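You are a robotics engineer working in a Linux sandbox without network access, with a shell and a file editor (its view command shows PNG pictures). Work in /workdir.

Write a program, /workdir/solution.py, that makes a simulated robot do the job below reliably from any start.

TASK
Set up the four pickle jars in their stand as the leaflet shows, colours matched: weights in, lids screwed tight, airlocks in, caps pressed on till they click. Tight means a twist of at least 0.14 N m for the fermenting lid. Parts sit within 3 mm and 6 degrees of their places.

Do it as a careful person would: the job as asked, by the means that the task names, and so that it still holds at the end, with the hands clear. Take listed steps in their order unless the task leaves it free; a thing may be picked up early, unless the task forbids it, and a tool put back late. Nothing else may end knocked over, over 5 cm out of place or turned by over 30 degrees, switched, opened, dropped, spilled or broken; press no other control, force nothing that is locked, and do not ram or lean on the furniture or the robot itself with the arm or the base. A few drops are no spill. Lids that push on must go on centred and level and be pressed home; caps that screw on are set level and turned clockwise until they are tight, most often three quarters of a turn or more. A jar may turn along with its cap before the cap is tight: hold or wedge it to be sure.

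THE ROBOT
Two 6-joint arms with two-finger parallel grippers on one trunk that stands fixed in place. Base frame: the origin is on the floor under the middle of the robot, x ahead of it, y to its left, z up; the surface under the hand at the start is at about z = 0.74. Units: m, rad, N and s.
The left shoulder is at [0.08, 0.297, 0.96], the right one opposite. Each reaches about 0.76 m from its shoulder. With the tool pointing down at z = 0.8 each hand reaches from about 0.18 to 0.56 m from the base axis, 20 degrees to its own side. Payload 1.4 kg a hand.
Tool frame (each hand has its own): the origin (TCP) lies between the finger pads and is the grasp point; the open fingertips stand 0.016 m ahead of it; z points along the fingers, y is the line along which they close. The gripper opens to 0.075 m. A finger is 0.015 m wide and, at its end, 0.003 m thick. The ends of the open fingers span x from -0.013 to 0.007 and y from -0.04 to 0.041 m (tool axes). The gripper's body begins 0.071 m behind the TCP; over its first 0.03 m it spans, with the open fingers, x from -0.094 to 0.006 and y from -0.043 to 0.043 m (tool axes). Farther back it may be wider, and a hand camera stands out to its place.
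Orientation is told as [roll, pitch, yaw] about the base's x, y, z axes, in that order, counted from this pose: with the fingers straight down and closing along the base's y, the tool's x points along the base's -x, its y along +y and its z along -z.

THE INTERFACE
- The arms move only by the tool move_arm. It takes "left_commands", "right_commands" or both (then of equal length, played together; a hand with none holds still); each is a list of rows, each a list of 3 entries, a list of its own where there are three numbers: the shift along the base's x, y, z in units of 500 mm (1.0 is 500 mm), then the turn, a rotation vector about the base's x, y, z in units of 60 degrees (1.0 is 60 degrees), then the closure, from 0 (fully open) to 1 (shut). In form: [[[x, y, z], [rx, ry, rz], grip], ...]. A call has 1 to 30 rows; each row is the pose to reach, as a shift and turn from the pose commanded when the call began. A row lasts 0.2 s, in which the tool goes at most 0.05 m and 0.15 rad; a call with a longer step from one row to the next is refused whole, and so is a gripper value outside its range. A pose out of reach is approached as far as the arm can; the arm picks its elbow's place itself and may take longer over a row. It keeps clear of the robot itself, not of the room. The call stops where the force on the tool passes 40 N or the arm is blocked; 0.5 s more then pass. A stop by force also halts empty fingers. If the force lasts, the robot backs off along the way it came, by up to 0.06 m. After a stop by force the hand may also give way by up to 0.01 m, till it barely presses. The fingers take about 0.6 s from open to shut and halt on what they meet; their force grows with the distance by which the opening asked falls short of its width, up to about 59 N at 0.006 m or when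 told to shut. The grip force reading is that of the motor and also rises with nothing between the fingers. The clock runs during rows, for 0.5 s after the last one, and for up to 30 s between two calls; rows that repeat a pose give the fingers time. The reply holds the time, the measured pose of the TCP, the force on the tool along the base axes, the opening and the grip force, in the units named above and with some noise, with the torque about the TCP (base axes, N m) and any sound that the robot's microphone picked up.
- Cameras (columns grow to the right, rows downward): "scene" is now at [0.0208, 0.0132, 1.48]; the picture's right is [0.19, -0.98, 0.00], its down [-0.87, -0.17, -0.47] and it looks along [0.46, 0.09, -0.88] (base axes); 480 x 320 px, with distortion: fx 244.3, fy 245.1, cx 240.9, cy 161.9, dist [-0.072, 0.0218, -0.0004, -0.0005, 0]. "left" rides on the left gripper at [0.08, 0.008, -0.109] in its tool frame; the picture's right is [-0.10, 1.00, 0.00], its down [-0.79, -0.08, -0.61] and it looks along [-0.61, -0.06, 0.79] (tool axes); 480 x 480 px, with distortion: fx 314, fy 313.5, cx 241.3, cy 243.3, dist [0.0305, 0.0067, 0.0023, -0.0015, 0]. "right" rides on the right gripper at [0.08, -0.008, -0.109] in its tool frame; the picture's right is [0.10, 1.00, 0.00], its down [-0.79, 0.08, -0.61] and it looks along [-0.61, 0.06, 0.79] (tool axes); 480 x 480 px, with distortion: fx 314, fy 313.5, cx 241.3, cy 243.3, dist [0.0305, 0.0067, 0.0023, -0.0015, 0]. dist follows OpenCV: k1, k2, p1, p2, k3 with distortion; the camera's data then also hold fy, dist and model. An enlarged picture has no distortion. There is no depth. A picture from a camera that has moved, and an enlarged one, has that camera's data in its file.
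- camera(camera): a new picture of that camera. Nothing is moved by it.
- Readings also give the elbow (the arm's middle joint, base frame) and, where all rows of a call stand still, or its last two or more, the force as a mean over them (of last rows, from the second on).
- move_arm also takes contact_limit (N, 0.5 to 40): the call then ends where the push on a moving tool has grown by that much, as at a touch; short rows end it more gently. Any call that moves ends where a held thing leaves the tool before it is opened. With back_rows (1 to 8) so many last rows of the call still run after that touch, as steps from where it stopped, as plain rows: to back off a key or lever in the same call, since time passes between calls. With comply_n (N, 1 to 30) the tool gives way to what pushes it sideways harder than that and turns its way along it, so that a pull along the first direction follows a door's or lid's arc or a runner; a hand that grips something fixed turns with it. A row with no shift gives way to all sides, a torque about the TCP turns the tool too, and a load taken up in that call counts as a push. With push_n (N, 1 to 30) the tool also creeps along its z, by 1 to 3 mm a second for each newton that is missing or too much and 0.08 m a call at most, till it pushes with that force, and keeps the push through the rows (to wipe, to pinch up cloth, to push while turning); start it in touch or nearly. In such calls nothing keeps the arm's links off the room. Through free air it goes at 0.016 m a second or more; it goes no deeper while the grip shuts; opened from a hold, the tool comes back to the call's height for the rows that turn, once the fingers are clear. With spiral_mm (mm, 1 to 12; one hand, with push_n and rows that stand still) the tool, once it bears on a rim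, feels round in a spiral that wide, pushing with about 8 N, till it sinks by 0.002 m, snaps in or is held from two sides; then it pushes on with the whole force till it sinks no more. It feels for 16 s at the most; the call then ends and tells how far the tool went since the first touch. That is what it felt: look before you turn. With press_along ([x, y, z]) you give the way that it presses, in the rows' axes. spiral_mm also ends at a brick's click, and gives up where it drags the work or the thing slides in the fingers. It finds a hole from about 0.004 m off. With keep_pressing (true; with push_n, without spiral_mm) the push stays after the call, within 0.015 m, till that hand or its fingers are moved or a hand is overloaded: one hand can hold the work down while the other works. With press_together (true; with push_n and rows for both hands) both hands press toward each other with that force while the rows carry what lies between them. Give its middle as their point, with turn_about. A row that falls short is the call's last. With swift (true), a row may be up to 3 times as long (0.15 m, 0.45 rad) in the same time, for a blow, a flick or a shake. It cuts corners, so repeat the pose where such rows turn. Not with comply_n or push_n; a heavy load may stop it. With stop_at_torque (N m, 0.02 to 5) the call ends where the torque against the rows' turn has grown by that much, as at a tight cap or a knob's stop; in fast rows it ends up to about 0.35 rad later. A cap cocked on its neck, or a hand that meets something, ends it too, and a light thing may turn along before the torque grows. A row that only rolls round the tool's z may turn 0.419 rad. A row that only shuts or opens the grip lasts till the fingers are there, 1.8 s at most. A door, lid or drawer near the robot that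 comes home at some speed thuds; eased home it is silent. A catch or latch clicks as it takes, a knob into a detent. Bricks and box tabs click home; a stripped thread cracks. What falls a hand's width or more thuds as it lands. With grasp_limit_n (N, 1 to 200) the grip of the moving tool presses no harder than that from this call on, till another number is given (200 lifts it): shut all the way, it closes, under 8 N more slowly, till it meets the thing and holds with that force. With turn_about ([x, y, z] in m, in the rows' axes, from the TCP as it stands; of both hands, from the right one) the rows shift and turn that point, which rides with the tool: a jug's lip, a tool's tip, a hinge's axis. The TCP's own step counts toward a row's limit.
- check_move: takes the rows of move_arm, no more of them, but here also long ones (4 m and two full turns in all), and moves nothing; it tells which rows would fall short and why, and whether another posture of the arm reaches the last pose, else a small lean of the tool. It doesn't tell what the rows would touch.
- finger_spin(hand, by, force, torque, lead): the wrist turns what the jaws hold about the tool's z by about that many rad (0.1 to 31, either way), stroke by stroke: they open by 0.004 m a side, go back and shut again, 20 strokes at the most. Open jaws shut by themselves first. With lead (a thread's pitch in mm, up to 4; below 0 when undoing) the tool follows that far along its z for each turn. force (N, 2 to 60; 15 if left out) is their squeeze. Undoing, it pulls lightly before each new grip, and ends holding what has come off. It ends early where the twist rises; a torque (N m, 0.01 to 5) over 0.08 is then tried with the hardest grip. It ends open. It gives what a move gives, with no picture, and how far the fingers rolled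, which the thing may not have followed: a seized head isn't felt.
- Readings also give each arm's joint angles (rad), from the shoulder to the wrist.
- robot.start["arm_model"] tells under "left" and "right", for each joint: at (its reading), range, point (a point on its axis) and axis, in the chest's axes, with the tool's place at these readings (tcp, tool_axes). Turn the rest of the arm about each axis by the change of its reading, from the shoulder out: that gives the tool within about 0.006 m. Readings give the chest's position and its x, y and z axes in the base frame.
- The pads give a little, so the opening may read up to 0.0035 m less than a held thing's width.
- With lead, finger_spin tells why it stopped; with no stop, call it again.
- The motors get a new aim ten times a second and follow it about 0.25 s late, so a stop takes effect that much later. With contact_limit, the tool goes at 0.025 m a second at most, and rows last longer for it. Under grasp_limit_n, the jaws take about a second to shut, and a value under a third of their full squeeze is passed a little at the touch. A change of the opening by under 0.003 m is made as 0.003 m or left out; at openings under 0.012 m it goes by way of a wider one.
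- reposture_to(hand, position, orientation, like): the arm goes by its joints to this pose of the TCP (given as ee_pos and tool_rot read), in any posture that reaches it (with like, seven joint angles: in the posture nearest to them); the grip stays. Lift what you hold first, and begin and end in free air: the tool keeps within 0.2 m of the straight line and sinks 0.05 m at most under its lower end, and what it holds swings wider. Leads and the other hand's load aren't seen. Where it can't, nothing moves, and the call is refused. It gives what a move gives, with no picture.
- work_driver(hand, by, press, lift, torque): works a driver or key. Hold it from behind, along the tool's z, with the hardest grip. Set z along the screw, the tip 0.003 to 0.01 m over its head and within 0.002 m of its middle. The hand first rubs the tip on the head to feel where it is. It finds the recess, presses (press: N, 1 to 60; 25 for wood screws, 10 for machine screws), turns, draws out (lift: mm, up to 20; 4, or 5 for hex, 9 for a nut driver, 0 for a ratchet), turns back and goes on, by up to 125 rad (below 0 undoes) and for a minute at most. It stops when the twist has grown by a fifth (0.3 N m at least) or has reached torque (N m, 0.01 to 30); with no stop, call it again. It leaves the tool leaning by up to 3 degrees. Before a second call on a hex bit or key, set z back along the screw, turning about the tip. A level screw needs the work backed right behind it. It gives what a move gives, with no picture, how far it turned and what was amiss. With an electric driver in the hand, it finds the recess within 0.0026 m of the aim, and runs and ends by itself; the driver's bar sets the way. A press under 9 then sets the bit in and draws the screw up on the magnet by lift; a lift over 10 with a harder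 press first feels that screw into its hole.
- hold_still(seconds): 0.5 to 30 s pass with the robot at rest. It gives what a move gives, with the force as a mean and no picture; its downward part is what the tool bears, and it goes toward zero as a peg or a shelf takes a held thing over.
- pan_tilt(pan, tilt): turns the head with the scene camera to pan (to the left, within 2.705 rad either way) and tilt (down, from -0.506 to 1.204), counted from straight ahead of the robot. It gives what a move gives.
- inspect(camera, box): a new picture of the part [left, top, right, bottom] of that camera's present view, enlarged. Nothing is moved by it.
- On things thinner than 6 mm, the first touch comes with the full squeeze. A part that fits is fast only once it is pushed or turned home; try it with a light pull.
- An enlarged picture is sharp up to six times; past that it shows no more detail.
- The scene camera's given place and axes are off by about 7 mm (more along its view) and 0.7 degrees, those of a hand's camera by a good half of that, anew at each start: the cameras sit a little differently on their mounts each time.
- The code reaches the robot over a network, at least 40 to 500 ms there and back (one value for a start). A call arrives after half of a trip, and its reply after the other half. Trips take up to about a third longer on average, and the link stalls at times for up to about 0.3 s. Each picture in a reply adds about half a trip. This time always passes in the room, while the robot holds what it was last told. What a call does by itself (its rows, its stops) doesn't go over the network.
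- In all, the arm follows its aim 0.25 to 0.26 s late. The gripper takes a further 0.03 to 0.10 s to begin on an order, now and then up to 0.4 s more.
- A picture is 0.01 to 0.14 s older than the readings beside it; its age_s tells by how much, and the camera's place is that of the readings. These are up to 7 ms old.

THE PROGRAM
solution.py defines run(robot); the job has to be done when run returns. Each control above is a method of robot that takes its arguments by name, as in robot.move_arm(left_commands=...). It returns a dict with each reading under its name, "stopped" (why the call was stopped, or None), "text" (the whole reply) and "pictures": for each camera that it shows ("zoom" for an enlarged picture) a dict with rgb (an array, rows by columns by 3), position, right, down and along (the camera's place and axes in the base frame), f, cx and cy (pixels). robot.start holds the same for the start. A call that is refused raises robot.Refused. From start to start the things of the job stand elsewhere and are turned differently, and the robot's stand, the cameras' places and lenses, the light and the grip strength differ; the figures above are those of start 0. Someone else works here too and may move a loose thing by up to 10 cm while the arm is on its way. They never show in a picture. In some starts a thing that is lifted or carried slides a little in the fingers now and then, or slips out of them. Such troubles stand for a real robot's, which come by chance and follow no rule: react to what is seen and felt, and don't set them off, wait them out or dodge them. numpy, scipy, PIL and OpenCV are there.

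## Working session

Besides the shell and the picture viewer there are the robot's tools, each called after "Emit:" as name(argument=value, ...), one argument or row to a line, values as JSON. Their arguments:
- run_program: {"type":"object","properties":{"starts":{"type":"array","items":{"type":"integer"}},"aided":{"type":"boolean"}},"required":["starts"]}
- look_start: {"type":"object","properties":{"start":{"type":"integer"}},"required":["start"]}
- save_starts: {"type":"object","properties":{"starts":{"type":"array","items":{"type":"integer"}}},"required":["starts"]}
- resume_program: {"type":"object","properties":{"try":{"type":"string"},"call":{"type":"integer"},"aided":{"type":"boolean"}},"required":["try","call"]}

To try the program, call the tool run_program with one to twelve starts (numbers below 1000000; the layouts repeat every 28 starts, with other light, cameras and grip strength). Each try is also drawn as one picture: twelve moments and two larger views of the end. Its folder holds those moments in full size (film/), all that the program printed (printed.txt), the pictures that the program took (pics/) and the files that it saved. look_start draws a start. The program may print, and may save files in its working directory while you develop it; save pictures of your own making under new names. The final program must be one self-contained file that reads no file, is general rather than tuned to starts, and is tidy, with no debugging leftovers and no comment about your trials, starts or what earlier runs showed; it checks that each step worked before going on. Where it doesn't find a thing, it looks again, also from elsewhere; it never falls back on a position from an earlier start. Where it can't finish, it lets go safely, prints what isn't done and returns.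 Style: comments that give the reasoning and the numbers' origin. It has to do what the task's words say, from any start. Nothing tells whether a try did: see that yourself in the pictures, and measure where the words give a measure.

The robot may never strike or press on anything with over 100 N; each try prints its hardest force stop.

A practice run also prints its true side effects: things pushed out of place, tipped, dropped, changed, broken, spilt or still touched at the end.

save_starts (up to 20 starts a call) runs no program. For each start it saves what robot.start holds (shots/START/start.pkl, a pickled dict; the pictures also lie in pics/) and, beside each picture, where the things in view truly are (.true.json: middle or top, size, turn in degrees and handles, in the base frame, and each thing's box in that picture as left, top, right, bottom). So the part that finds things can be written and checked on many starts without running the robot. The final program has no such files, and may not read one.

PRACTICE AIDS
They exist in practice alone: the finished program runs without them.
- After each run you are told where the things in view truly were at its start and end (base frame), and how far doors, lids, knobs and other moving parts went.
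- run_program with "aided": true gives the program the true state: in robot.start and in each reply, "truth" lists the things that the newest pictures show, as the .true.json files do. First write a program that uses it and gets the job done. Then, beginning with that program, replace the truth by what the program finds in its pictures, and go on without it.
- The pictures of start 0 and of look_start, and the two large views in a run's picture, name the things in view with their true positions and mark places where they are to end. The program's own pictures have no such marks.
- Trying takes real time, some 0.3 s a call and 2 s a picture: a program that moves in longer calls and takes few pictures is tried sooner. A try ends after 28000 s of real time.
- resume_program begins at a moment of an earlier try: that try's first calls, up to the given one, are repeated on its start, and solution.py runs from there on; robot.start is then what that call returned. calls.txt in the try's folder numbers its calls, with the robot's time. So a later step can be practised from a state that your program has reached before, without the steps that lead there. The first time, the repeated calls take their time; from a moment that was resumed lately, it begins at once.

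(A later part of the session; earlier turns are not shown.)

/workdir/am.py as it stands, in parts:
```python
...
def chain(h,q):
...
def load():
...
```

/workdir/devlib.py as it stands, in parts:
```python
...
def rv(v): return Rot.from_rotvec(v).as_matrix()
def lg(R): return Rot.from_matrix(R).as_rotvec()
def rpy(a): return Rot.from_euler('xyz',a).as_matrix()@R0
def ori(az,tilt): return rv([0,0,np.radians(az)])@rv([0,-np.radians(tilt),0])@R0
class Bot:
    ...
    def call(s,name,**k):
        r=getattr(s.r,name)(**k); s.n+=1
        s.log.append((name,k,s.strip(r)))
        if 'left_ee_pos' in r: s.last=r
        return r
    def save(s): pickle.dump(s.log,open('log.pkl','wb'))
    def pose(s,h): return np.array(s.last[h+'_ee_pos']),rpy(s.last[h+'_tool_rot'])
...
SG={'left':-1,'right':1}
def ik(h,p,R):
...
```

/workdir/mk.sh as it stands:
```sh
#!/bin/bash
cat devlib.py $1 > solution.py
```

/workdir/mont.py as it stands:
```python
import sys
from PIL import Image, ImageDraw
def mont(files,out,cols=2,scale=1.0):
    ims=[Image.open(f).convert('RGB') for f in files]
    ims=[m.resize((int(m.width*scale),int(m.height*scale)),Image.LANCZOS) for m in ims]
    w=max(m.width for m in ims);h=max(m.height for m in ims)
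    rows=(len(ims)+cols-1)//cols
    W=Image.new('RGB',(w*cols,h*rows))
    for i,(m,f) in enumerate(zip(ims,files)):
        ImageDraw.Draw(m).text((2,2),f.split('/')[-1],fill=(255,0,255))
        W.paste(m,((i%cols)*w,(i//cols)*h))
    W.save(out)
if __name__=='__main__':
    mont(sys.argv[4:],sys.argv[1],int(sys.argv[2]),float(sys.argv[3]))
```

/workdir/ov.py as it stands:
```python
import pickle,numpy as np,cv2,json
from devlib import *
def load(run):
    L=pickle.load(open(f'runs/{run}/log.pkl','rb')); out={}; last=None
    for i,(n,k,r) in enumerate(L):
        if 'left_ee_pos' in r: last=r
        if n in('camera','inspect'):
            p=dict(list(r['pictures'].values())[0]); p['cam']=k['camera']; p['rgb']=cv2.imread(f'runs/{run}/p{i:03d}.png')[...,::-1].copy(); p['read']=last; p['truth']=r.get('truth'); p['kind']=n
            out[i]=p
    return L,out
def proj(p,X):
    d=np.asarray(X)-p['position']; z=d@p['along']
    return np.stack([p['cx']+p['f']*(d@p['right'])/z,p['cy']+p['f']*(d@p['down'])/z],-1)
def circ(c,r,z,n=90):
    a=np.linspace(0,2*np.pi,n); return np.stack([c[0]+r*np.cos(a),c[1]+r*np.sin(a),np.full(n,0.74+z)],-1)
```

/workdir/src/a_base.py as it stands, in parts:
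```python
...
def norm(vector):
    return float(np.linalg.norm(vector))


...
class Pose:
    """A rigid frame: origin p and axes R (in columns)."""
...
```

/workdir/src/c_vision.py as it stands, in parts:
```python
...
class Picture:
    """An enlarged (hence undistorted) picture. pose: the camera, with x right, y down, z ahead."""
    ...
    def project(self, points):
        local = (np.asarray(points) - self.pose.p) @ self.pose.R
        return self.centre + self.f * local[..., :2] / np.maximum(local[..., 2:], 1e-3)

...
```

View /workdir/tmp/m.png

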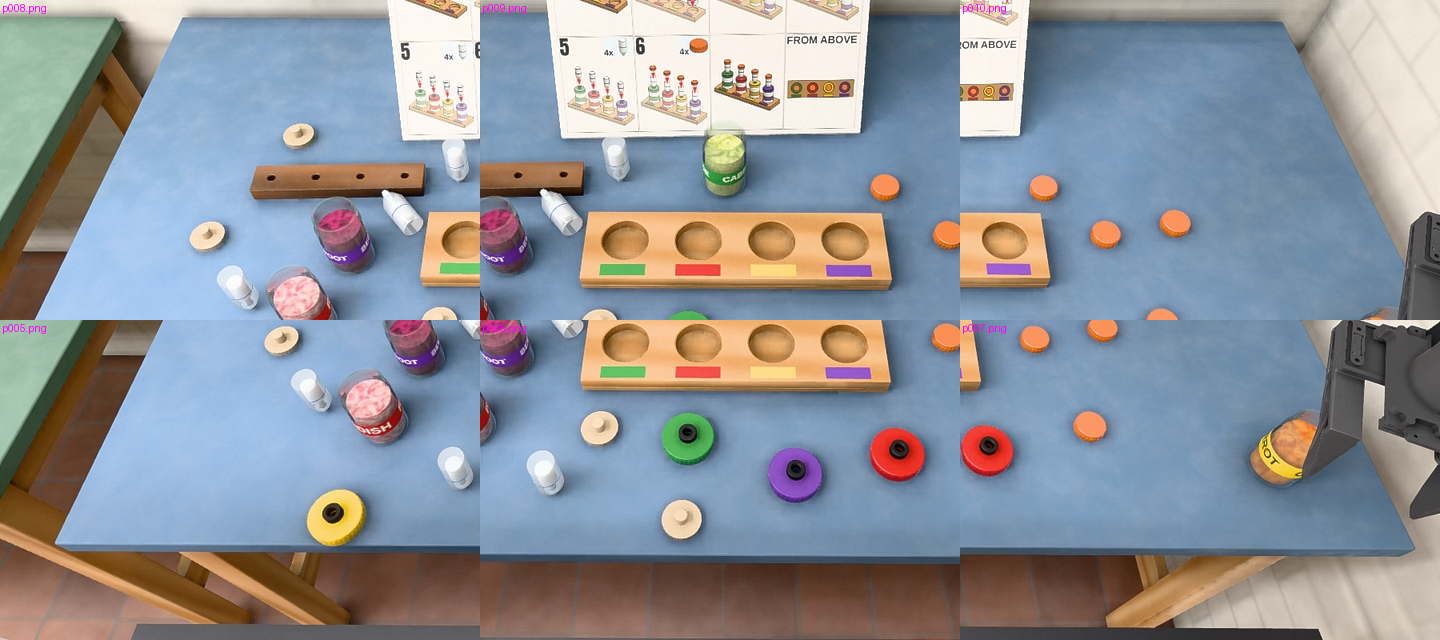

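```bash
cd /workdir; cat > t2.py <<'E'
from am import *
from devlib import ik,fk,rpy,rv
for run in ['008_start0','008_start28']:
    L=pickle.load(open(f'runs/{run}/log.pkl','rb')); h='left'
    cp,cR=np.array(L[0][2][h+'_ee_pos']),rpy(L[0][2][h+'_tool_rot'])
    D=[];T=[]
    for n,k,r in L[1:]:
        row=k['left_commands'][-1]; cp=cp+np.array(row[0])*0.5; cR=rv(np.array(row[1])*np.pi/3)@cR
        qc=ik(h,cp,cR); q=ik(h,np.array(r[h+'_ee_pos']),rpy(r[h+'_tool_rot']))
        tool,P,A,tau=chain(h,q); J=np.vstack([np.cross(A,tool.p-P).T,A.T])
        T.append(J.T@np.r_[r[h+'_ft_force'],r[h+'_ft_torque']]); D.append(qc-q)
    D=np.array(D);T=np.array(T)
    for i in range(6):
        a=np.polyfit(D[:,i],T[:,i],1); print(run,i,a,np.std(T[:,i]-np.polyval(a,D[:,i])).round(3),np.std(T[:,i]).round(3))
print(L[5][2]['text'])
print(L[0][2]['arm_model']['left'])
E
python3 t2.py; python3 mont.py tmp/m.png 7 0.42 $(for i in $(seq 0 27); do echo shots/$i/pics/000_scene.png; done)
```

```text
008_start0 0 [-15.0774  -0.0114] 0.214 0.223
008_start0 1 [-18.1152   0.1456] 0.403 0.45
008_start0 2 [-31.2149   0.1881] 0.564 0.596
008_start0 3 [-5.4985  0.1602] 0.403 0.404
008_start0 4 [3.4565 0.0039] 0.083 0.085
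008_start0 5 [-6.3571 -0.0016] 0.033 0.042
008_start28 0 [-22.5304  -0.0214] 0.199 0.218
008_start28 1 [-17.0553   0.0397] 0.38 0.43
008_start28 2 [-16.3555  -0.0012] 0.675 0.68
008_start28 3 [-2.706   0.0358] 0.479 0.479
008_start28 4 [4.4539 0.0111] 0.086 0.089
008_start28 5 [-4.4615 -0.0074] 0.03 0.037
clock: 6.7
left_ee_pos: [0.3448, 0.2981, 0.8978]
left_tool_rot: [0.009, 0.021, -0.003]
left_ft_force: [0.2, 0.1, 0.2]
left_ft_torque: [-0.03, 0.0, 0.0]
left_width: 0.0
left_gripper_force: 44.9
left_joint angles: [0.01, 0.281, 0.0, 1.838, 1.044, 1.58, 0.007]
left_elbow: [0.1531, 0.2989, 1.214]
right_ee_pos: [0.271, -0.0222, 0.9641]
right_tool_rot: [-0.012, 0.002, 0.004]
right_ft_force: [-0.3, -0.2, -0.3]
right_ft_torque: [0.03, 0.01, 0.02]
right_width: 0.0751
right_gripper_force: 0.2
right_joint angles: [0.831, 0.421, 0.0, 1.377, 1.354, 1.578, 0.827]
right_elbow: [0.1459, -0.2059, 1.201]
left joints allow a turn about the tool's z of: [2.094, -2.094]
chest position: [0.0001, 0.0001, 0.9599]
chest axes: [[1.0, 0.0, 0.0], [0.0, 1.0, 0.0], [0.0, 0.0, 1.0]]
head pan, tilt: [0.171, 1.072]
{'at': [0.13334, 0.04014, 0.0, 1.64724, 1.44985, 1.58197, 0.13561], 'range': [[-2.58309, 3.01942], [-1.53589, 2.05949], [0.0, 0.0], [0.03491, 3.05433], [-1.53589, 1.53589], [0.03491, 3.10669], [-2.05949, 2.05949]], 'point': [[0.06, 0.3, -0.0409], [0.0798, 0.2973, 0.0], [0.0798, 0.2973, 0.0], [0.0903, 0.2959, 0.2638], [0.3384, 0.2626, 0.2949], [0.3779, 0.2573, 0.2211], [0.3389, 0.263, 0.1856]], 'axis': [[0.0, 0.0, -1.0], [0.133, 0.9911, 0.0], [0.0, 0.0, 0.0], [0.133, 0.9911, 0.0], [0.133, 0.9911, 0.0], [0.9911, -0.133, 0.0043], [-0.0057, -0.0105, 0.9999]], 'slides': [False, False, False, False, False, False, False], 'tcp': [0.2957, 0.2642, 0.0543], 'tool_axes': [[-1.0, -0.0022, -0.0058], [-0.0022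, 0.9999, 0.0105], [0.0057, 0.0105, -0.9999]]}
```

View /workdir/tmp/m.png

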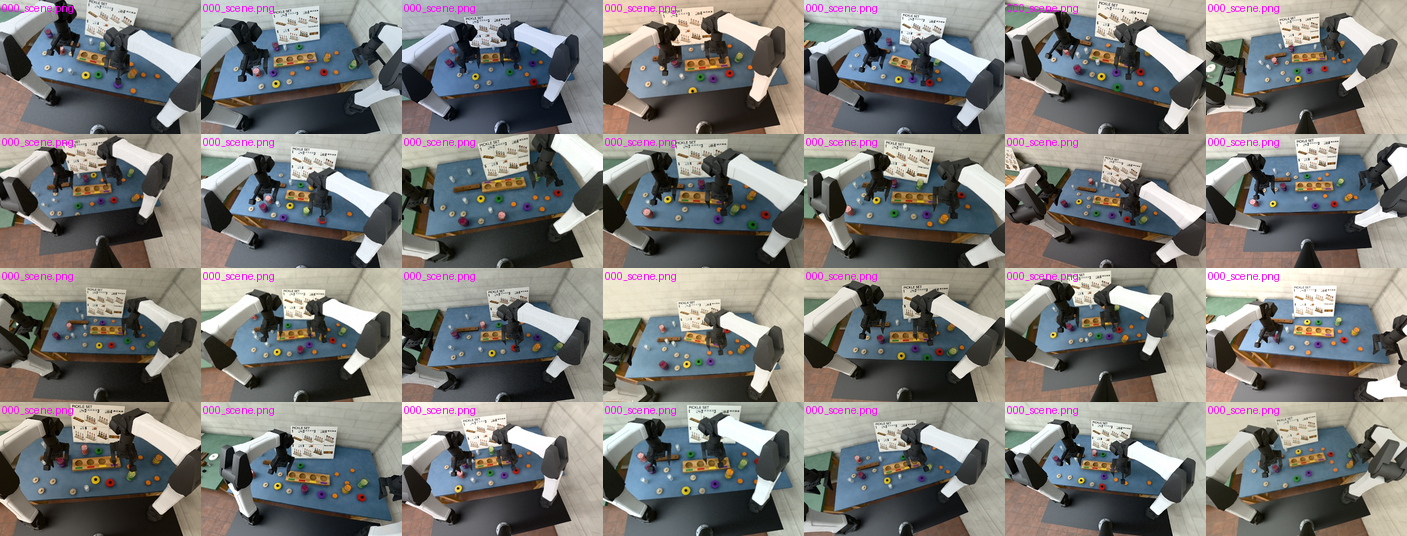

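```bash
cd /workdir; cat > e4.py <<'E'
import cv2
def run(robot):
    b=Bot(robot)
    try: main(b)
    finally: b.save()
def shot(b,cam,box=None):
    r=b.call('camera',camera=cam) if box is None else b.call('inspect',camera=cam,box=box)
    p=list(r['pictures'].values())[0]
    cv2.imwrite('p%03d.png'%b.n,p['rgb'][...,::-1]); return p
def main(b):
    C={h:b.pose(h) for h in SG}
    def cmd(h,p,R,g=0.,n=None,hold=0,**k):
        cp,cR=C[h]; p=np.array(p,float); w=lg(R@cR.T)
        n=n or max(1,int(np.ceil(max(np.linalg.norm(p-cp)/0.04,np.linalg.norm(w)/0.13))))
        rows=[[list((p-cp)*min(1,(i+1)/n)/0.5),list(w*min(1,(i+1)/n)/(np.pi/3)),g] for i in range(n+hold)]
        r=b.call('move_arm',**{h+'_commands':rows},**k); C[h]=(p,R); return r
    for h in SG: shot(b,h,[0,0,480,480])
    for h,yaw in (('right',-25),('left',50)):
        s=SG[h]; cmd(h,[0.06+0.2*np.cos(np.radians(yaw)),-0.3*s+0.2*np.sin(np.radians(yaw)),1.06],ori(yaw,20))
    b.call('pan_tilt',pan=0.0,tilt=0.95)
    shot(b,'scene')
    for t in (64,168):
        for l in (8,162,316): shot(b,'scene',[l,t,l+156+1,t+105])
    T=b.last['truth']
    if not any(t['tilt'] for t in T): return
    h='right'
    def rep(tag,r):
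        p,R=b.pose(h); qc=ik(h,*C[h]); q=ik(h,p,R)
        print(tag,'p',p,'lag',np.round((C[h][0]-p)*1e3,1),np.round((qc-q)*1e3),'F',r[h+'_ft_force'],r[h+'_ft_torque'],r['stopped'],r['clock'])
    for P,R in (([0.43,-0.35],ori(-5,10)),([0.66,-0.42],ori(-10,42))):
        cmd(h,P+[0.95],R); shot(b,h,[0,0,480,480]); shot(b,h,[80,80,400,400])
        cmd(h,P+[0.95],R,0.6,hold=4); shot(b,h,[80,80,400,400])
        rep('hover',cmd(h,P+[0.79],R,1.0))
        r=cmd(h,P+[0.72],R,1.0,n=14,contact_limit=4); rep('touch',r); print(r['text'][-400:] if P[0]<0.5 else '')
        C[h]=b.pose(h); p0,R0_=C[h]
        rep('still',cmd(h,p0,R0_,1.0,hold=2))
        rep('up',cmd(h,p0+[0,0,0.03],R0_,1.0,hold=2))
        for d in (0,5,10,15,20,30,40,50):
            r=cmd(h,p0-[0,0,d*1e-3],R0_,1.0,n=2,hold=2); rep('d%d'%d,r)
            if r['stopped'] or r[h+'_ft_force'][2]>28: break
        rep('up',cmd(h,p0+[0,0,0.03],R0_,1.0,hold=2))
        rep('near',cmd(h,p0+[0,0,0.002],R0_,1.0,hold=2))
        r=cmd(h,C[h][0],R0_,1.0,n=15,push_n=20,press_along=[0,0,-1]); rep('push',r); print(r['text'][-300:] if P[0]<0.5 else '')
        rep('still',cmd(h,*C[h],1.0,hold=2))
        rep('up',cmd(h,p0+[0,0,0.06],R0_,1.0,hold=2))
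        cmd(h,P+[0.95],R)
E
./mk.sh e4.py
```

```text
(no output)
```

Emit:
run_program(
  starts=[23,2,3,14,17,21],
  aided=true,
)

```text
start 23: the program ran to its end; ended at 87 s after 58 calls; force stops 0; side effects: none; picture: runs/009_start23/film.png
truly, at the start (base frame, m): pickle stand middle [0.52, -0.01, 0.753], turned -90.0 degrees; fermenting cabbage jar middle [0.635, 0.004, 0.787], turned 66.0 degrees; pickling weight middle [0.306, 0.049, 0.751], turned -61.0 degrees; airlock middle [0.58, 0.218, 0.755], turned -51.0 degrees; fermenting radish jar middle [0.418, 0.301, 0.787], turned 161.0 degrees; pickling weight middle [0.717, 0.382, 0.751], turned -42.0 degrees; airlock middle [0.44, 0.38, 0.777], turned -49.0 degrees; pickling weight middle [0.54, 0.462, 0.751], turned -78.0 degrees; airlock middle [0.64, 0.145, 0.777], turned 148.0 degrees; fermenting beetroot jar middle [0.513, 0.27, 0.787], turned -55.0 degrees; pickling weight middle [0.416, 0.149, 0.751], turned 125.0 degrees; airlock middle [0.341, 0.193, 0.777], turned -167.0 degrees; fermenting lid middle [0.403, 0.045, 0.753], turned -135.0 degrees; airlock cap middle [0.624, -0.21, 0.746], turned -27.0 degrees; fermenting lid middle [0.384, -0.194, 0.753], turned 145.0 degrees; airlock cap middle [0.566, -0.376, 0.746], turned -68.0 degrees
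truly, at the end (base frame, m): pickle stand middle [0.52, -0.01, 0.753], turned -90.0 degrees; fermenting cabbage jar middle [0.635, 0.004, 0.787], turned 66.0 degrees; pickling weight middle [0.306, 0.049, 0.751], turned -61.0 degrees; airlock middle [0.58, 0.218, 0.755], turned -51.0 degrees; fermenting radish jar middle [0.418, 0.301, 0.787], turned 161.0 degrees; pickling weight middle [0.717, 0.382, 0.751], turned -42.0 degrees; airlock middle [0.44, 0.38, 0.777], turned -49.0 degrees; pickling weight middle [0.54, 0.462, 0.751], turned -78.0 degrees; airlock middle [0.64, 0.145, 0.777], turned 148.0 degrees; fermenting beetroot jar middle [0.513, 0.27, 0.787], turned -55.0 degrees; pickling weight middle [0.416, 0.149, 0.751], turned 125.0 degrees; airlock middle [0.341, 0.193, 0.777], turned -167.0 degrees; fermenting lid middle [0.403, 0.045, 0.753], turned -135.0 degrees; airlock cap middle [0.624, -0.21, 0.746], turned -27.0 degrees; fermenting lid middle [0.384, -0.194, 0.753], turned 145.0 degrees; airlock cap middle [0.566, -0.376, 0.746], turned -68.0 degrees
.] F [1.2, -0.9, -0.4] [-0.01, -0.05, -0.04] None 47.8
hover p [ 0.668  -0.4199  0.7631] lag [-8.  -0.1 26.9] [ -4. -73.  18.  76.  -4.   2.] F [-0.8, -0.2, 2.1] [0.02, 0.03, 0.04] None 57.3
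touch p [ 0.6683 -0.4194  0.7629] lag [ -8.3  -0.6 -42.9] [ -5.  75.  24. -78.  -4.   2.] F [0.2, 0.3, 1.0] [0.04, 0.0, 0.03] stopped in row 3 (right hand): the force on the tool changed by as much as was asked; the commanded pose now lies on the row's line, as far along as the tool got 58.7

still p [ 0.6683 -0.4194  0.7629] lag [0. 0. 0.] [0. 0. 0. 0. 0. 0.] F [0.0, -0.1, -0.3] [-0.01, 0.0, -0.01] None 60.1
up p [ 0.6624 -0.4187  0.7776] lag [ 5.9 -0.7 15.3] [  1. -19. -12.   6.   1.  -0.] F [-1.2, 0.7, -1.7] [-0.03, 0.01, -0.05] None 61.6
d0 p [ 0.6713 -0.4196  0.773 ] lag [ -3.    0.2 -10.1] [-1. 17. -1. -1. -0. -1.] F [-1.3, -0.1, 0.4] [-0.01, 0.03, -0.03] None 63.2
d5 p [ 0.6708 -0.4192  0.7686] lag [ -2.5  -0.2 -10.7] [-1. 19.  1. -8. -1. -1.] F [-0.1, -0.2, 0.7] [0.03, 0.04, 0.0] None 64.9
d10 p [ 0.6709 -0.4199  0.7628] lag [-2.6  0.5 -9.9] [ 0. 17.  2. -7.  0. -0.] F [0.8, 1.0, 1.3] [0.05, 0.02, 0.02] None 66.5
d15 p [ 0.6709 -0.4198  0.7616] lag [ -2.6   0.4 -13.7] [ -0.  26.  -2. -10.   0.  -0.] F [-2.5, 0.5, 3.6] [0.02, 0.11, 0.03] None 68.2
d20 p [ 0.6708 -0.42    0.7612] lag [ -2.5   0.6 -18.3] [  0.  37.  -4. -19.   1.  -0.] F [-6.1, 0.6, 5.5] [-0.02, 0.07, -0.01] None 69.8
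d30 p [ 0.6733 -0.4209  0.7605] lag [ -5.    1.5 -27.6] [  1.  54.  -4. -25.   1.   0.] F [-7.1, 1.8, 7.1] [0.03, 0.08, -0.01] None 71.5
d40 p [ 0.6773 -0.4212  0.7601] lag [ -9.    1.8 -37.2] [  0.  66.   6. -35.   1.  -1.] F [-9.0, 1.8, 11.0] [0.05, 0.17, -0.01] None 73.1
d50 p [ 0.6825 -0.4225  0.7592] lag [-14.2   3.1 -46.3] [  0.  76.  13. -33.  -1.  -1.] F [-10.0, 1.8, 11.5] [0.06, 0.16, 0.0] None 74.8
up p [ 0.6678 -0.4195  0.7851] lag [0.5 0.1 7.8] [  1. -19.  10.  -1.   2.   0.] F [3.2, -0.5, -1.6] [0.03, -0.01, -0.03] None 76.6
near p [ 0.6733 -0.4207  0.7792] lag [ -5.    1.3 -14.3] [ 1. 22.  2.  2.  1.  0.] F [0.0, 0.3, 0.5] [0.03, 0.01, -0.01] None 78.1
push p [ 0.6876 -0.4234  0.7586] lag [-19.3   4.    6.3] [  1. -55.  36.  97.   4.   1.] F [-12.5, 3.7, 15.6] [0.02, 0.16, -0.01] None 81.9

still p [ 0.6876 -0.4234  0.7586] lag [-19.3   4.    6.3] [  1. -55.  36.  97.   4.   1.] F [-12.8, 2.9, 15.6] [0.04, 0.15, 0.05] None 83.4
up p [ 0.6816 -0.4221  0.7629] lag [-13.3   2.7  60. ] [   1. -125.  -47.  240.    2.   -1.] F [4.4, -1.2, -0.6] [0.01, -0.06, -0.02] None 85.0

start 2: the program ran to its end; ended at 11 s after 12 calls; force stops 0; side effects: none; picture: runs/009_start2/film.png
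truly, at the start (base frame, m): pickle stand middle [0.532, -0.05, 0.753], turned -92.0 degrees; fermenting cabbage jar middle [0.564, -0.408, 0.787], turned 103.0 degrees; pickling weight middle [0.285, 0.071, 0.751], turned -174.0 degrees; airlock middle [0.507, 0.23, 0.777], turned -55.0 degrees; fermenting radish jar middle [0.658, 0.415, 0.787], turned -156.0 degrees; pickling weight middle [0.267, 0.175, 0.751], turned 0.0 degrees; airlock middle [0.398, 0.266, 0.777], turned -9.0 degrees; pickling weight middle [0.391, 0.332, 0.751], turned -133.0 degrees; airlock middle [0.636, 0.004, 0.777], turned -14.0 degrees; fermenting beetroot jar middle [0.499, 0.415, 0.787], turned -1.0 degrees; pickling weight middle [0.409, 0.046, 0.751], turned -158.0 degrees; fermenting lid middle [0.36, -0.12, 0.753], turned 69.0 degrees; airlock cap middle [0.676, -0.244, 0.746], turned -68.0 degrees; fermenting lid middle [0.244, -0.308, 0.753], turned 77.0 degrees; airlock cap middle [0.429, -0.438, 0.746], turned -169.0 degrees; fermenting lid middle [0.353, 0.185, 0.753], turned -168.0 degrees
truly, at the end (base frame, m): pickle stand middle [0.532, -0.05, 0.753], turned -92.0 degrees; fermenting cabbage jar middle [0.564, -0.408, 0.787], turned 103.0 degrees; pickling weight middle [0.285, 0.071, 0.751], turned -174.0 degrees; airlock middle [0.507, 0.23, 0.777], turned -55.0 degrees; fermenting radish jar middle [0.658, 0.415, 0.787], turned -156.0 degrees; pickling weight middle [0.267, 0.175, 0.751], turned 0.0 degrees; airlock middle [0.398, 0.266, 0.777], turned -9.0 degrees; fermenting carrot jar middle [0.307, -0.507, 0.787], turned -52.0 degrees; pickling weight middle [0.391, 0.332, 0.751], turned -133.0 degrees; airlock middle [0.636, 0.004, 0.777], turned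 -14.0 degrees; fermenting beetroot jar middle [0.499, 0.415, 0.787], turned -1.0 degrees; pickling weight middle [0.409, 0.046, 0.751], turned -158.0 degrees; airlock middle [0.725, 0.331, 0.777], turned -51.0 degrees; fermenting lid middle [0.36, -0.12, 0.753], turned 69.0 degrees; airlock cap middle [0.676, -0.244, 0.746], turned -68.0 degrees; fermenting lid middle [0.244, -0.308, 0.753], turned 77.0 degrees

start 3: the program ran to its end; ended at 8 s after 12 calls; force stops 0; side effects: none; picture: runs/009_start3/film.png
truly, at the start (base frame, m): pickle stand middle [0.413, -0.077, 0.753], turned -91.0 degrees; fermenting cabbage jar middle [0.429, -0.345, 0.787], turned -116.0 degrees; pickling weight middle [0.44, 0.47, 0.751], turned 50.0 degrees; airlock middle [0.577, 0.199, 0.777], turned -142.0 degrees; fermenting radish jar middle [0.647, 0.332, 0.787], turned 131.0 degrees; pickling weight middle [0.582, 0.05, 0.751], turned -54.0 degrees; airlock middle [0.561, -0.055, 0.777], turned -158.0 degrees; fermenting carrot jar middle [0.554, -0.141, 0.787], turned -105.0 degrees; pickling weight middle [0.291, 0.405, 0.751], turned -101.0 degrees; airlock middle [0.274, 0.253, 0.777], turned 179.0 degrees; fermenting beetroot jar middle [0.434, 0.184, 0.787], turned -173.0 degrees; pickling weight middle [0.42, 0.301, 0.751], turned 101.0 degrees; airlock middle [0.31, 0.129, 0.777], turned 25.0 degrees; fermenting lid middle [0.302, -0.009, 0.753], turned -144.0 degrees; airlock cap middle [0.343, -0.43, 0.746], turned 64.0 degrees; fermenting lid middle [0.307, -0.244, 0.753], turned -90.0 degrees
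truly, at the end (base frame, m): pickle stand middle [0.413, -0.077, 0.753], turned -91.0 degrees; fermenting cabbage jar middle [0.429, -0.345, 0.787], turned -116.0 degrees; pickling weight middle [0.44, 0.47, 0.751], turned 50.0 degrees; airlock middle [0.577, 0.199, 0.777], turned -142.0 degrees; fermenting radish jar middle [0.647, 0.332, 0.787], turned 131.0 degrees; pickling weight middle [0.582, 0.05, 0.751], turned -54.0 degrees; airlock middle [0.561, -0.055, 0.777], turned -158.0 degrees; fermenting carrot jar middle [0.554, -0.141, 0.787], turned -105.0 degrees; pickling weight middle [0.291, 0.405, 0.751], turned -101.0 degrees; airlock middle [0.274, 0.253, 0.777], turned 179.0 degrees; fermenting beetroot jar middle [0.434, 0.184, 0.787], turned -173.0 degrees; pickling weight middle [0.42, 0.301, 0.751], turned 101.0 degrees; airlock middle [0.31, 0.129, 0.777], turned 25.0 degrees; fermenting lid middle [0.302, -0.009, 0.753], turned -144.0 degrees; airlock cap middle [0.343, -0.43, 0.746], turned 64.0 degrees; fermenting lid middle [0.307, -0.244, 0.753], turned -90.0 degrees

start 14: the program ran to its end; ended at 6 s after 12 calls; force stops 0; side effects: none; picture: runs/009_start14/film.png
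truly, at the start (base frame, m): pickle stand middle [0.519, -0.06, 0.753], turned -90.0 degrees; fermenting cabbage jar middle [0.352, -0.465, 0.787], turned -170.0 degrees; pickling weight middle [0.465, 0.177, 0.751], turned -9.0 degrees; airlock middle [0.783, 0.304, 0.777], turned 4.0 degrees; fermenting radish jar middle [0.534, 0.344, 0.787], turned 175.0 degrees; pickling weight middle [0.657, 0.081, 0.751], turned 75.0 degrees; airlock middle [0.674, 0.226, 0.777], turned 128.0 degrees; fermenting carrot jar middle [0.654, -0.344, 0.787], turned -90.0 degrees; pickling weight middle [0.423, 0.358, 0.751], turned 163.0 degrees; airlock middle [0.425, 0.287, 0.777], turned -126.0 degrees; fermenting beetroot jar middle [0.415, 0.449, 0.787], turned 135.0 degrees; pickling weight middle [0.349, 0.167, 0.751], turned -23.0 degrees; airlock middle [0.531, 0.179, 0.777], turned -91.0 degrees; fermenting lid middle [0.402, -0.257, 0.753], turned 81.0 degrees; airlock cap middle [0.651, -0.128, 0.746], turned -123.0 degrees; fermenting lid middle [0.351, -0.092, 0.753], turned -16.0 degrees
truly, at the end (base frame, m): pickle stand middle [0.519, -0.06, 0.753], turned -90.0 degrees; fermenting cabbage jar middle [0.352, -0.465, 0.787], turned -170.0 degrees; pickling weight middle [0.465, 0.177, 0.751], turned -9.0 degrees; airlock middle [0.783, 0.304, 0.777], turned 4.0 degrees; fermenting radish jar middle [0.534, 0.344, 0.787], turned 175.0 degrees; pickling weight middle [0.657, 0.081, 0.751], turned 75.0 degrees; airlock middle [0.674, 0.226, 0.777], turned 128.0 degrees; fermenting carrot jar middle [0.654, -0.344, 0.787], turned -90.0 degrees; pickling weight middle [0.423, 0.358, 0.751], turned 163.0 degrees; airlock middle [0.425, 0.287, 0.777], turned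 -126.0 degrees; fermenting beetroot jar middle [0.415, 0.449, 0.787], turned 135.0 degrees; pickling weight middle [0.349, 0.167, 0.751], turned -23.0 degrees; airlock middle [0.531, 0.179, 0.777], turned -91.0 degrees; fermenting lid middle [0.402, -0.257, 0.753], turned 81.0 degrees; airlock cap middle [0.651, -0.128, 0.746], turned -123.0 degrees; fermenting lid middle [0.351, -0.092, 0.753], turned -16.0 degrees

start 17: the program ran to its end; ended at 8 s after 12 calls; force stops 0; side effects: none; picture: runs/009_start17/film.png
truly, at the start (base frame, m): pickle stand middle [0.547, -0.019, 0.753], turned -107.0 degrees; pickling weight middle [0.398, 0.227, 0.751], turned 47.0 degrees; airlock middle [0.492, 0.255, 0.777], turned 69.0 degrees; fermenting radish jar middle [0.694, 0.406, 0.787], turned -136.0 degrees; pickling weight middle [0.464, 0.351, 0.751], turned 180.0 degrees; airlock middle [0.523, 0.325, 0.777], turned -142.0 degrees; fermenting carrot jar middle [0.4, -0.352, 0.787], turned 175.0 degrees; pickling weight middle [0.281, 0.209, 0.751], turned 158.0 degrees; airlock middle [0.466, 0.5, 0.777], turned 53.0 degrees; fermenting beetroot jar middle [0.291, 0.305, 0.787], turned 55.0 degrees; pickling weight middle [0.381, 0.136, 0.751], turned 4.0 degrees; airlock middle [0.752, 0.291, 0.777], turned 12.0 degrees; fermenting lid middle [0.321, 0.031, 0.753], turned -5.0 degrees; airlock cap middle [0.512, -0.354, 0.746], turned 22.0 degrees; fermenting lid middle [0.648, -0.276, 0.753], turned 115.0 degrees; airlock cap middle [0.451, -0.436, 0.746], turned 67.0 degrees
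truly, at the end (base frame, m): pickle stand middle [0.547, -0.019, 0.753], turned -107.0 degrees; fermenting cabbage jar middle [0.55, -0.481, 0.787], turned -60.0 degrees; pickling weight middle [0.398, 0.227, 0.751], turned 47.0 degrees; airlock middle [0.492, 0.255, 0.777], turned 69.0 degrees; fermenting radish jar middle [0.694, 0.406, 0.787], turned -136.0 degrees; pickling weight middle [0.464, 0.351, 0.751], turned 180.0 degrees; airlock middle [0.523, 0.325, 0.777], turned -142.0 degrees; fermenting carrot jar middle [0.4, -0.352, 0.787], turned 175.0 degrees; pickling weight middle [0.281, 0.209, 0.751], turned 158.0 degrees; airlock middle [0.466, 0.5, 0.777], turned 53.0 degrees; fermenting beetroot jar middle [0.291, 0.305, 0.787], turned 55.0 degrees; pickling weight middle [0.381, 0.136, 0.751], turned 4.0 degrees; airlock middle [0.752, 0.291, 0.777], turned 12.0 degrees; fermenting lid middle [0.321, 0.031, 0.753], turned -5.0 degrees; airlock cap middle [0.512, -0.354, 0.746], turned 22.0 degrees; fermenting lid middle [0.648, -0.276, 0.753], turned 115.0 degrees

start 21: the program ran to its end; ended at 9 s after 12 calls; force stops 0; side effects: none; picture: runs/009_start21/film.png
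truly, at the start (base frame, m): pickle stand middle [0.478, -0.015, 0.753], turned -89.0 degrees; fermenting cabbage jar middle [0.339, -0.256, 0.787], turned -102.0 degrees; pickling weight middle [0.282, 0.386, 0.751], turned -6.0 degrees; airlock middle [0.486, 0.377, 0.777], turned -64.0 degrees; fermenting radish jar middle [0.596, 0.073, 0.787], turned 22.0 degrees; pickling weight middle [0.261, 0.161, 0.751], turned 127.0 degrees; airlock middle [0.67, 0.416, 0.777], turned -11.0 degrees; fermenting carrot jar middle [0.461, -0.498, 0.787], turned -93.0 degrees; pickling weight middle [0.368, 0.444, 0.751], turned -120.0 degrees; airlock middle [0.265, 0.06, 0.777], turned 154.0 degrees; fermenting beetroot jar middle [0.484, 0.252, 0.787], turned -179.0 degrees; pickling weight middle [0.348, 0.312, 0.751], turned 50.0 degrees; fermenting lid middle [0.599, -0.041, 0.753], turned -85.0 degrees; airlock cap middle [0.432, -0.27, 0.746], turned 61.0 degrees; fermenting lid middle [0.307, -0.103, 0.753], turned -4.0 degrees; airlock cap middle [0.512, -0.383, 0.746], turned 4.0 degrees
truly, at the end (base frame, m): pickle stand middle [0.478, -0.015, 0.753], turned -89.0 degrees; fermenting cabbage jar middle [0.339, -0.256, 0.787], turned -102.0 degrees; pickling weight middle [0.282, 0.386, 0.751], turned -6.0 degrees; airlock middle [0.486, 0.377, 0.777], turned -64.0 degrees; fermenting radish jar middle [0.596, 0.073, 0.787], turned 22.0 degrees; pickling weight middle [0.261, 0.161, 0.751], turned 127.0 degrees; airlock middle [0.67, 0.416, 0.777], turned -11.0 degrees; fermenting carrot jar middle [0.461, -0.498, 0.787], turned -93.0 degrees; pickling weight middle [0.368, 0.444, 0.751], turned -120.0 degrees; airlock middle [0.265, 0.06, 0.777], turned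 154.0 degrees; fermenting beetroot jar middle [0.484, 0.252, 0.787], turned -179.0 degrees; pickling weight middle [0.348, 0.312, 0.751], turned 50.0 degrees; airlock middle [0.639, 0.334, 0.755], turned 96.0 degrees; fermenting lid middle [0.599, -0.041, 0.753], turned -85.0 degrees; airlock cap middle [0.432, -0.27, 0.746], turned 61.0 degrees; fermenting lid middle [0.307, -0.103, 0.753], turned -4.0 degrees
```

```bash
cd /workdir; cut -c1-330 runs/009_start23/printed.txt | grep -v '^\(left\|right\|chest\|head\|$\)' | head -24; python3 - <<'E'
import pickle
L=pickle.load(open('runs/009_start23/log.pkl','rb'))
for i,(n,k,r) in enumerate(L):
    x={a:b for a,b in r.items() if a not in L[0][2] and a not in('truth',) and 'allow' not in a}
    if x and n=='move_arm': print(i,x)
E
python3 mont.py tmp/m.png 3 1 runs/009_start23/p013.png runs/009_start23/p014.png runs/009_start23/p015.png runs/009_start23/p017.png 2>&1 | tail -1; ls runs/009_start23/*.png
```

```text
hover p [ 0.4327 -0.3497  0.7972] lag [-2.7 -0.3 -7.2] [-3. 17.  5. -9. -2.  0.] F [0.3, -0.4, 0.8] [0.02, 0.03, 0.04] None 18.6
touch p [ 0.4314 -0.3507  0.7575] lag [ -1.4   0.7 -37.5] [  0. 102.   7. -99.  -2.   1.] F [-0.2, 0.0, 0.6] [-0.01, 0.01, -0.02] stopped in row 10 (right hand): the force on the tool changed by as much as was asked; the commanded pose now lies on the row's line, as far along as the tool got 21.4
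ght_elbow: [0.242, -0.3242, 1.167]
stopped in row 10 (right hand): the force on the tool changed by as much as was asked; the commanded pose now lies on the row's line, as far along as the tool got
still p [ 0.4316 -0.3502  0.7575] lag [-0.2 -0.5  0. ] [-1. -0.  1. -0. -0. -1.] F [0.4, 0.6, 0.8] [0.04, 0.06, 0.0] None 22.9
up p [ 0.4266 -0.3498  0.78  ] lag [ 4.8 -0.9  7.5] [ -1. -14. -13.  11.  -1.  -1.] F [-0.8, 0.1, -0.8] [-0.03, 0.01, 0.01] None 24.3
d0 p [ 0.4372 -0.3503  0.7641] lag [-5.8 -0.4 -6.6] [-4. 12. 13. -7. -2. -2.] F [0.4, -0.6, 0.3] [0.0, 0.0, 0.03] None 26.0
d5 p [ 0.4356 -0.3508  0.7572] lag [-4.2  0.1 -4.7] [-2. 11.  4.  1. -1. -1.] F [0.9, 0.1, 2.9] [0.03, 0.03, 0.01] None 27.6
d10 p [ 0.4356 -0.3505  0.7568] lag [-4.2 -0.2 -9.3] [ -3.  23.   6. -13.  -1.  -1.] F [-2.0, 0.2, 5.2] [0.08, 0.02, 0.03] None 29.3
d15 p [ 0.4356 -0.3505  0.7565] lag [ -4.2  -0.2 -14. ] [ -3.  35.   8. -27.  -1.  -1.] F [-2.0, 0.3, 7.5] [0.03, 0.04, 0.02] None 30.9
d20 p [ 0.4355 -0.3509  0.7561] lag [ -4.1   0.2 -18.6] [ -1.  46.  12. -44.  -2.  -2.] F [-3.6, 0.4, 11.5] [0.05, 0.03, 0.03] None 32.6
d30 p [ 0.4356 -0.3513  0.7555] lag [ -4.2   0.6 -28. ] [ -0.  71.  15. -72.  -1.  -1.] F [-4.5, 0.2, 15.4] [0.04, 0.13, -0.05] None 34.2
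d40 p [ 0.4357 -0.351   0.7546] lag [ -4.3   0.3 -37.1] [  -2.   95.   18. -101.   -2.    0.] F [-6.1, 1.0, 22.0] [0.01, 0.16, 0.05] None 35.9
d50 p [ 0.4359 -0.3509  0.754 ] lag [ -4.5   0.2 -46.5] [  -2.  116.   29. -141.   -2.    0.] F [-5.5, 0.7, 27.8] [0.05, 0.17, 0.01] None 37.5
up p [ 0.4274 -0.3503  0.7808] lag [ 4.  -0.4  6.7] [ -0. -15.  -6.   5.  -2.  -1.] F [0.1, 0.2, -1.0] [0.01, -0.01, -0.02] None 39.4
near p [ 0.438  -0.3518  0.7636] lag [-6.6  1.1 -4.1] [ 0.  5. 11.  5. -1. -0.] F [-1.0, 0.6, 0.9] [0.01, -0.01, 0.04] None 40.9
push p [ 0.4363 -0.3521  0.7546] lag [-4.9  1.4  4.9] [  1. -17.   5.  25.  -1.   0.] F [-5.0, 1.4, 21.0] [0.0, 0.12, -0.03] None 44.7
.134, 0.681, 0.0, 1.85, 0.414, 1.566, -0.047]
still p [ 0.4363 -0.3521  0.7546] lag [-4.9  1.4  4.9] [  1. -17.   5.  25.  -1.   0.] F [-5.1, 1.0, 20.6] [0.05, 0.13, 0.01] None 46.2
up p [ 0.4278 -0.3506  0.7705] lag [ 3.6 -0.1 47. ] [   1. -103.  -51.  136.   -1.   -0.] F [1.2, -0.9, -0.4] [-0.01, -0.05, -0.04] None 47.8
hover p [ 0.668  -0.4199  0.7631] lag [-8.  -0.1 26.9] [ -4. -73.  18.  76.  -4.   2.] F [-0.8, -0.2, 2.1] [0.02, 0.03, 0.04] None 57.3
touch p [ 0.6683 -0.4194  0.7629] lag [ -8.3  -0.6 -42.9] [ -5.  75.  24. -78.  -4.   2.] F [0.2, 0.3, 1.0] [0.04, 0.0, 0.03] stopped in row 3 (right hand): the force on the tool changed by as much as was asked; the commanded pose now lies on the row's line, as far along as the tool got 58.7
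still p [ 0.6683 -0.4194  0.7629] lag [0. 0. 0.] [0. 0. 0. 0. 0. 0.] F [0.0, -0.1, -0.3] [-0.01, 0.0, -0.01] None 60.1
up p [ 0.6624 -0.4187  0.7776] lag [ 5.9 -0.7 15.3] [  1. -19. -12.   6.   1.  -0.] F [-1.2, 0.7, -1.7] [-0.03, 0.01, -0.05] None 61.6
16 {'left_mean force': [0.24, -0.5, -0.65], 'right_mean force': [-2.5, 0.22, -0.59]}
19 {'stopped in row 10 (right hand)': "the force on the tool changed by as much as was asked; the commanded pose now lies on the row's line, as far along as the tool got"}
20 {'left_mean force': [-0.07, -0.13, -0.18], 'right_mean force': [0.06, 0.08, 0.46]}
21 {'left_mean force': [0.31, -0.32, -0.2], 'right_mean force': [0.16, 0.14, -1.61]}
22 {'left_mean force': [-0.03, -0.33, -0.25], 'right_mean force': [-0.01, -0.13, 1.17]}
23 {'left_mean force': [0.19, 0.04, -0.07], 'right_mean force': [0.85, -0.44, 2.1]}
24 {'left_mean force': [0.17, -0.08, -0.25], 'right_mean force': [-1.05, 0.32, 5.31]}
25 {'left_mean force': [0.14, 0.1, -0.28], 'right_mean force': [-1.99, 0.05, 7.79]}
26 {'left_mean force': [0.11, -0.25, 0.18], 'right_mean force': [-3.26, 0.34, 10.91]}
27 {'left_mean force': [0.32, 0.2, -0.12], 'right_mean force': [-4.19, 0.38, 16.23]}
28 {'left_mean force': [0.19, -0.57, -0.4], 'right_mean force': [-6.05, 0.65, 22.73]}
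29 {'left_mean force': [0.03, -0.27, -0.1], 'right_mean force': [-6.35, 0.59, 28.81]}
30 {'left_mean force': [0.28, -0.15, 0.08], 'right_mean force': [0.11, -0.16, -1.73]}
31 {'left_mean force': [-0.37, -0.26, -0.08], 'right_mean force': [0.01, 0.48, 1.37]}
32 {'left_mean force': [0.01, -0.06, 0.07], 'right_mean force': [-4.07, 0.58, 16.03]}
33 {'left_mean force': [0.12, 0.13, 0.16], 'right_mean force': [-5.83, 1.23, 20.3]}
34 {'left_mean force': [0.29, -0.05, -0.28], 'right_mean force': [0.78, -0.3, -1.45]}
39 {'left_mean force': [0.07, 0.15, -0.29], 'right_mean force': [1.0, 0.04, 0.67]}
42 {'stopped in row 3 (right hand)': "the force on the tool changed by as much as was asked; the commanded pose now lies on the row's line, as far along as the tool got"}
43 {'left_mean force': [-0.1, 0.14, -0.31], 'right_mean force': [-0.16, -0.05, 0.7]}
44 {'left_mean force': [0.18, -0.16, -0.26], 'right_mean force': [-0.47, 0.2, -1.59]}
45 {'left_mean force': [0.19, 0.01, -0.17], 'right_mean force': [-1.84, 0.25, 1.44]}
46 {'left_mean force': [0.16, -0.06, -0.09], 'right_mean force': [-0.21, 0.03, 1.43]}
47 {'left_mean force': [0.16, 0.0, -0.04], 'right_mean force': [0.25, -0.16, 1.12]}
48 {'left_mean force': [-0.06, -0.3, 0.05], 'right_mean force': [-3.11, 0.5, 3.81]}
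49 {'left_mean force': [-0.23, -0.2, 0.17], 'right_mean force': [-5.66, 1.23, 5.61]}
50 {'left_mean force': [0.1, 0.05, -0.15], 'right_mean force': [-7.58, 1.7, 7.26]}
51 {'left_mean force': [-0.05, 0.19, -0.21], 'right_mean force': [-10.32, 1.72, 10.97]}
52 {'left_mean force': [0.32, 0.12, 0.15], 'right_mean force': [-10.74, 2.02, 12.82]}
53 {'left_mean force': [0.44, 0.08, -0.07], 'right_mean force': [3.94, -0.68, -1.42]}
54 {'left_mean force': [-0.07, 0.13, -0.09], 'right_mean force': [0.46, -0.38, 1.2]}
55 {'left_mean force': [0.15, -0.08, 0.0], 'right_mean force': [-10.14, 2.13, 11.02]}
56 {'left_mean force': [-0.03, -0.3, -0.17], 'right_mean force': [-12.76, 2.25, 15.57]}
57 {'left_mean force': [0.3, -0.02, -0.2], 'right_mean force': [5.84, -1.04, -0.11]}
FileNotFoundError: [Errno 2] No such file or directory: 'runs/009_start23/p013.png'
runs/009_start23/film.png
runs/009_start23/p001.png
runs/009_start23/p002.png
runs/009_start23/p006.png
runs/009_start23/p007.png
runs/009_start23/p008.png
runs/009_start23/p009.png
runs/009_start23/p010.png
runs/009_start23/p011.png
runs/009_start23/p012.png
runs/009_start23/p014.png
runs/009_start23/p015.png
runs/009_start23/p017.png
runs/009_start23/p037.png
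runs/009_start23/p038.png
runs/009_start23/p040.png
```

```bash
cd /workdir
python3 - <<'E'
from dv import *
from devlib import rpy
L,P=ov.load('009_start23')
ims=[]
for i in (15,17,38):
    d=P[i]; p=Picture(d); r=d['read']; tool=Pose(r['right_ee_pos'],rpy(r['right_tool_rot'])); w=r['right_width']
    im=cv2.cvtColor((255*(p.rgb/255.)**0.6).astype(np.uint8),cv2.COLOR_RGB2BGR)
    for s in(1,-1):
        for x in(-0.008,0.008):
            for y in (w/2,w/2+0.003):
                u=p.project(tool([x,s*y,0.016])); cv2.circle(im,tuple(np.round(u).astype(int)),1,(0,0,255),-1)
    u=p.project(tool.p); cv2.circle(im,tuple(np.round(u).astype(int)),2,(0,255,0),-1)
    ims.append(im); print(w,p.f,p.centre,(tool.inv()@p.told).p)
cv2.imwrite('tmp/m.png',np.hstack(ims))
E
```

```text
0.0751 474.1 [241.3 245.6] [ 0.0787 -0.0062 -0.1086]
0.0305 474.1 [241.3 245.6] [ 0.0788 -0.007  -0.1086]
0.0742 474.1 [241.3 245.6] [ 0.079  -0.0065 -0.1078]
```

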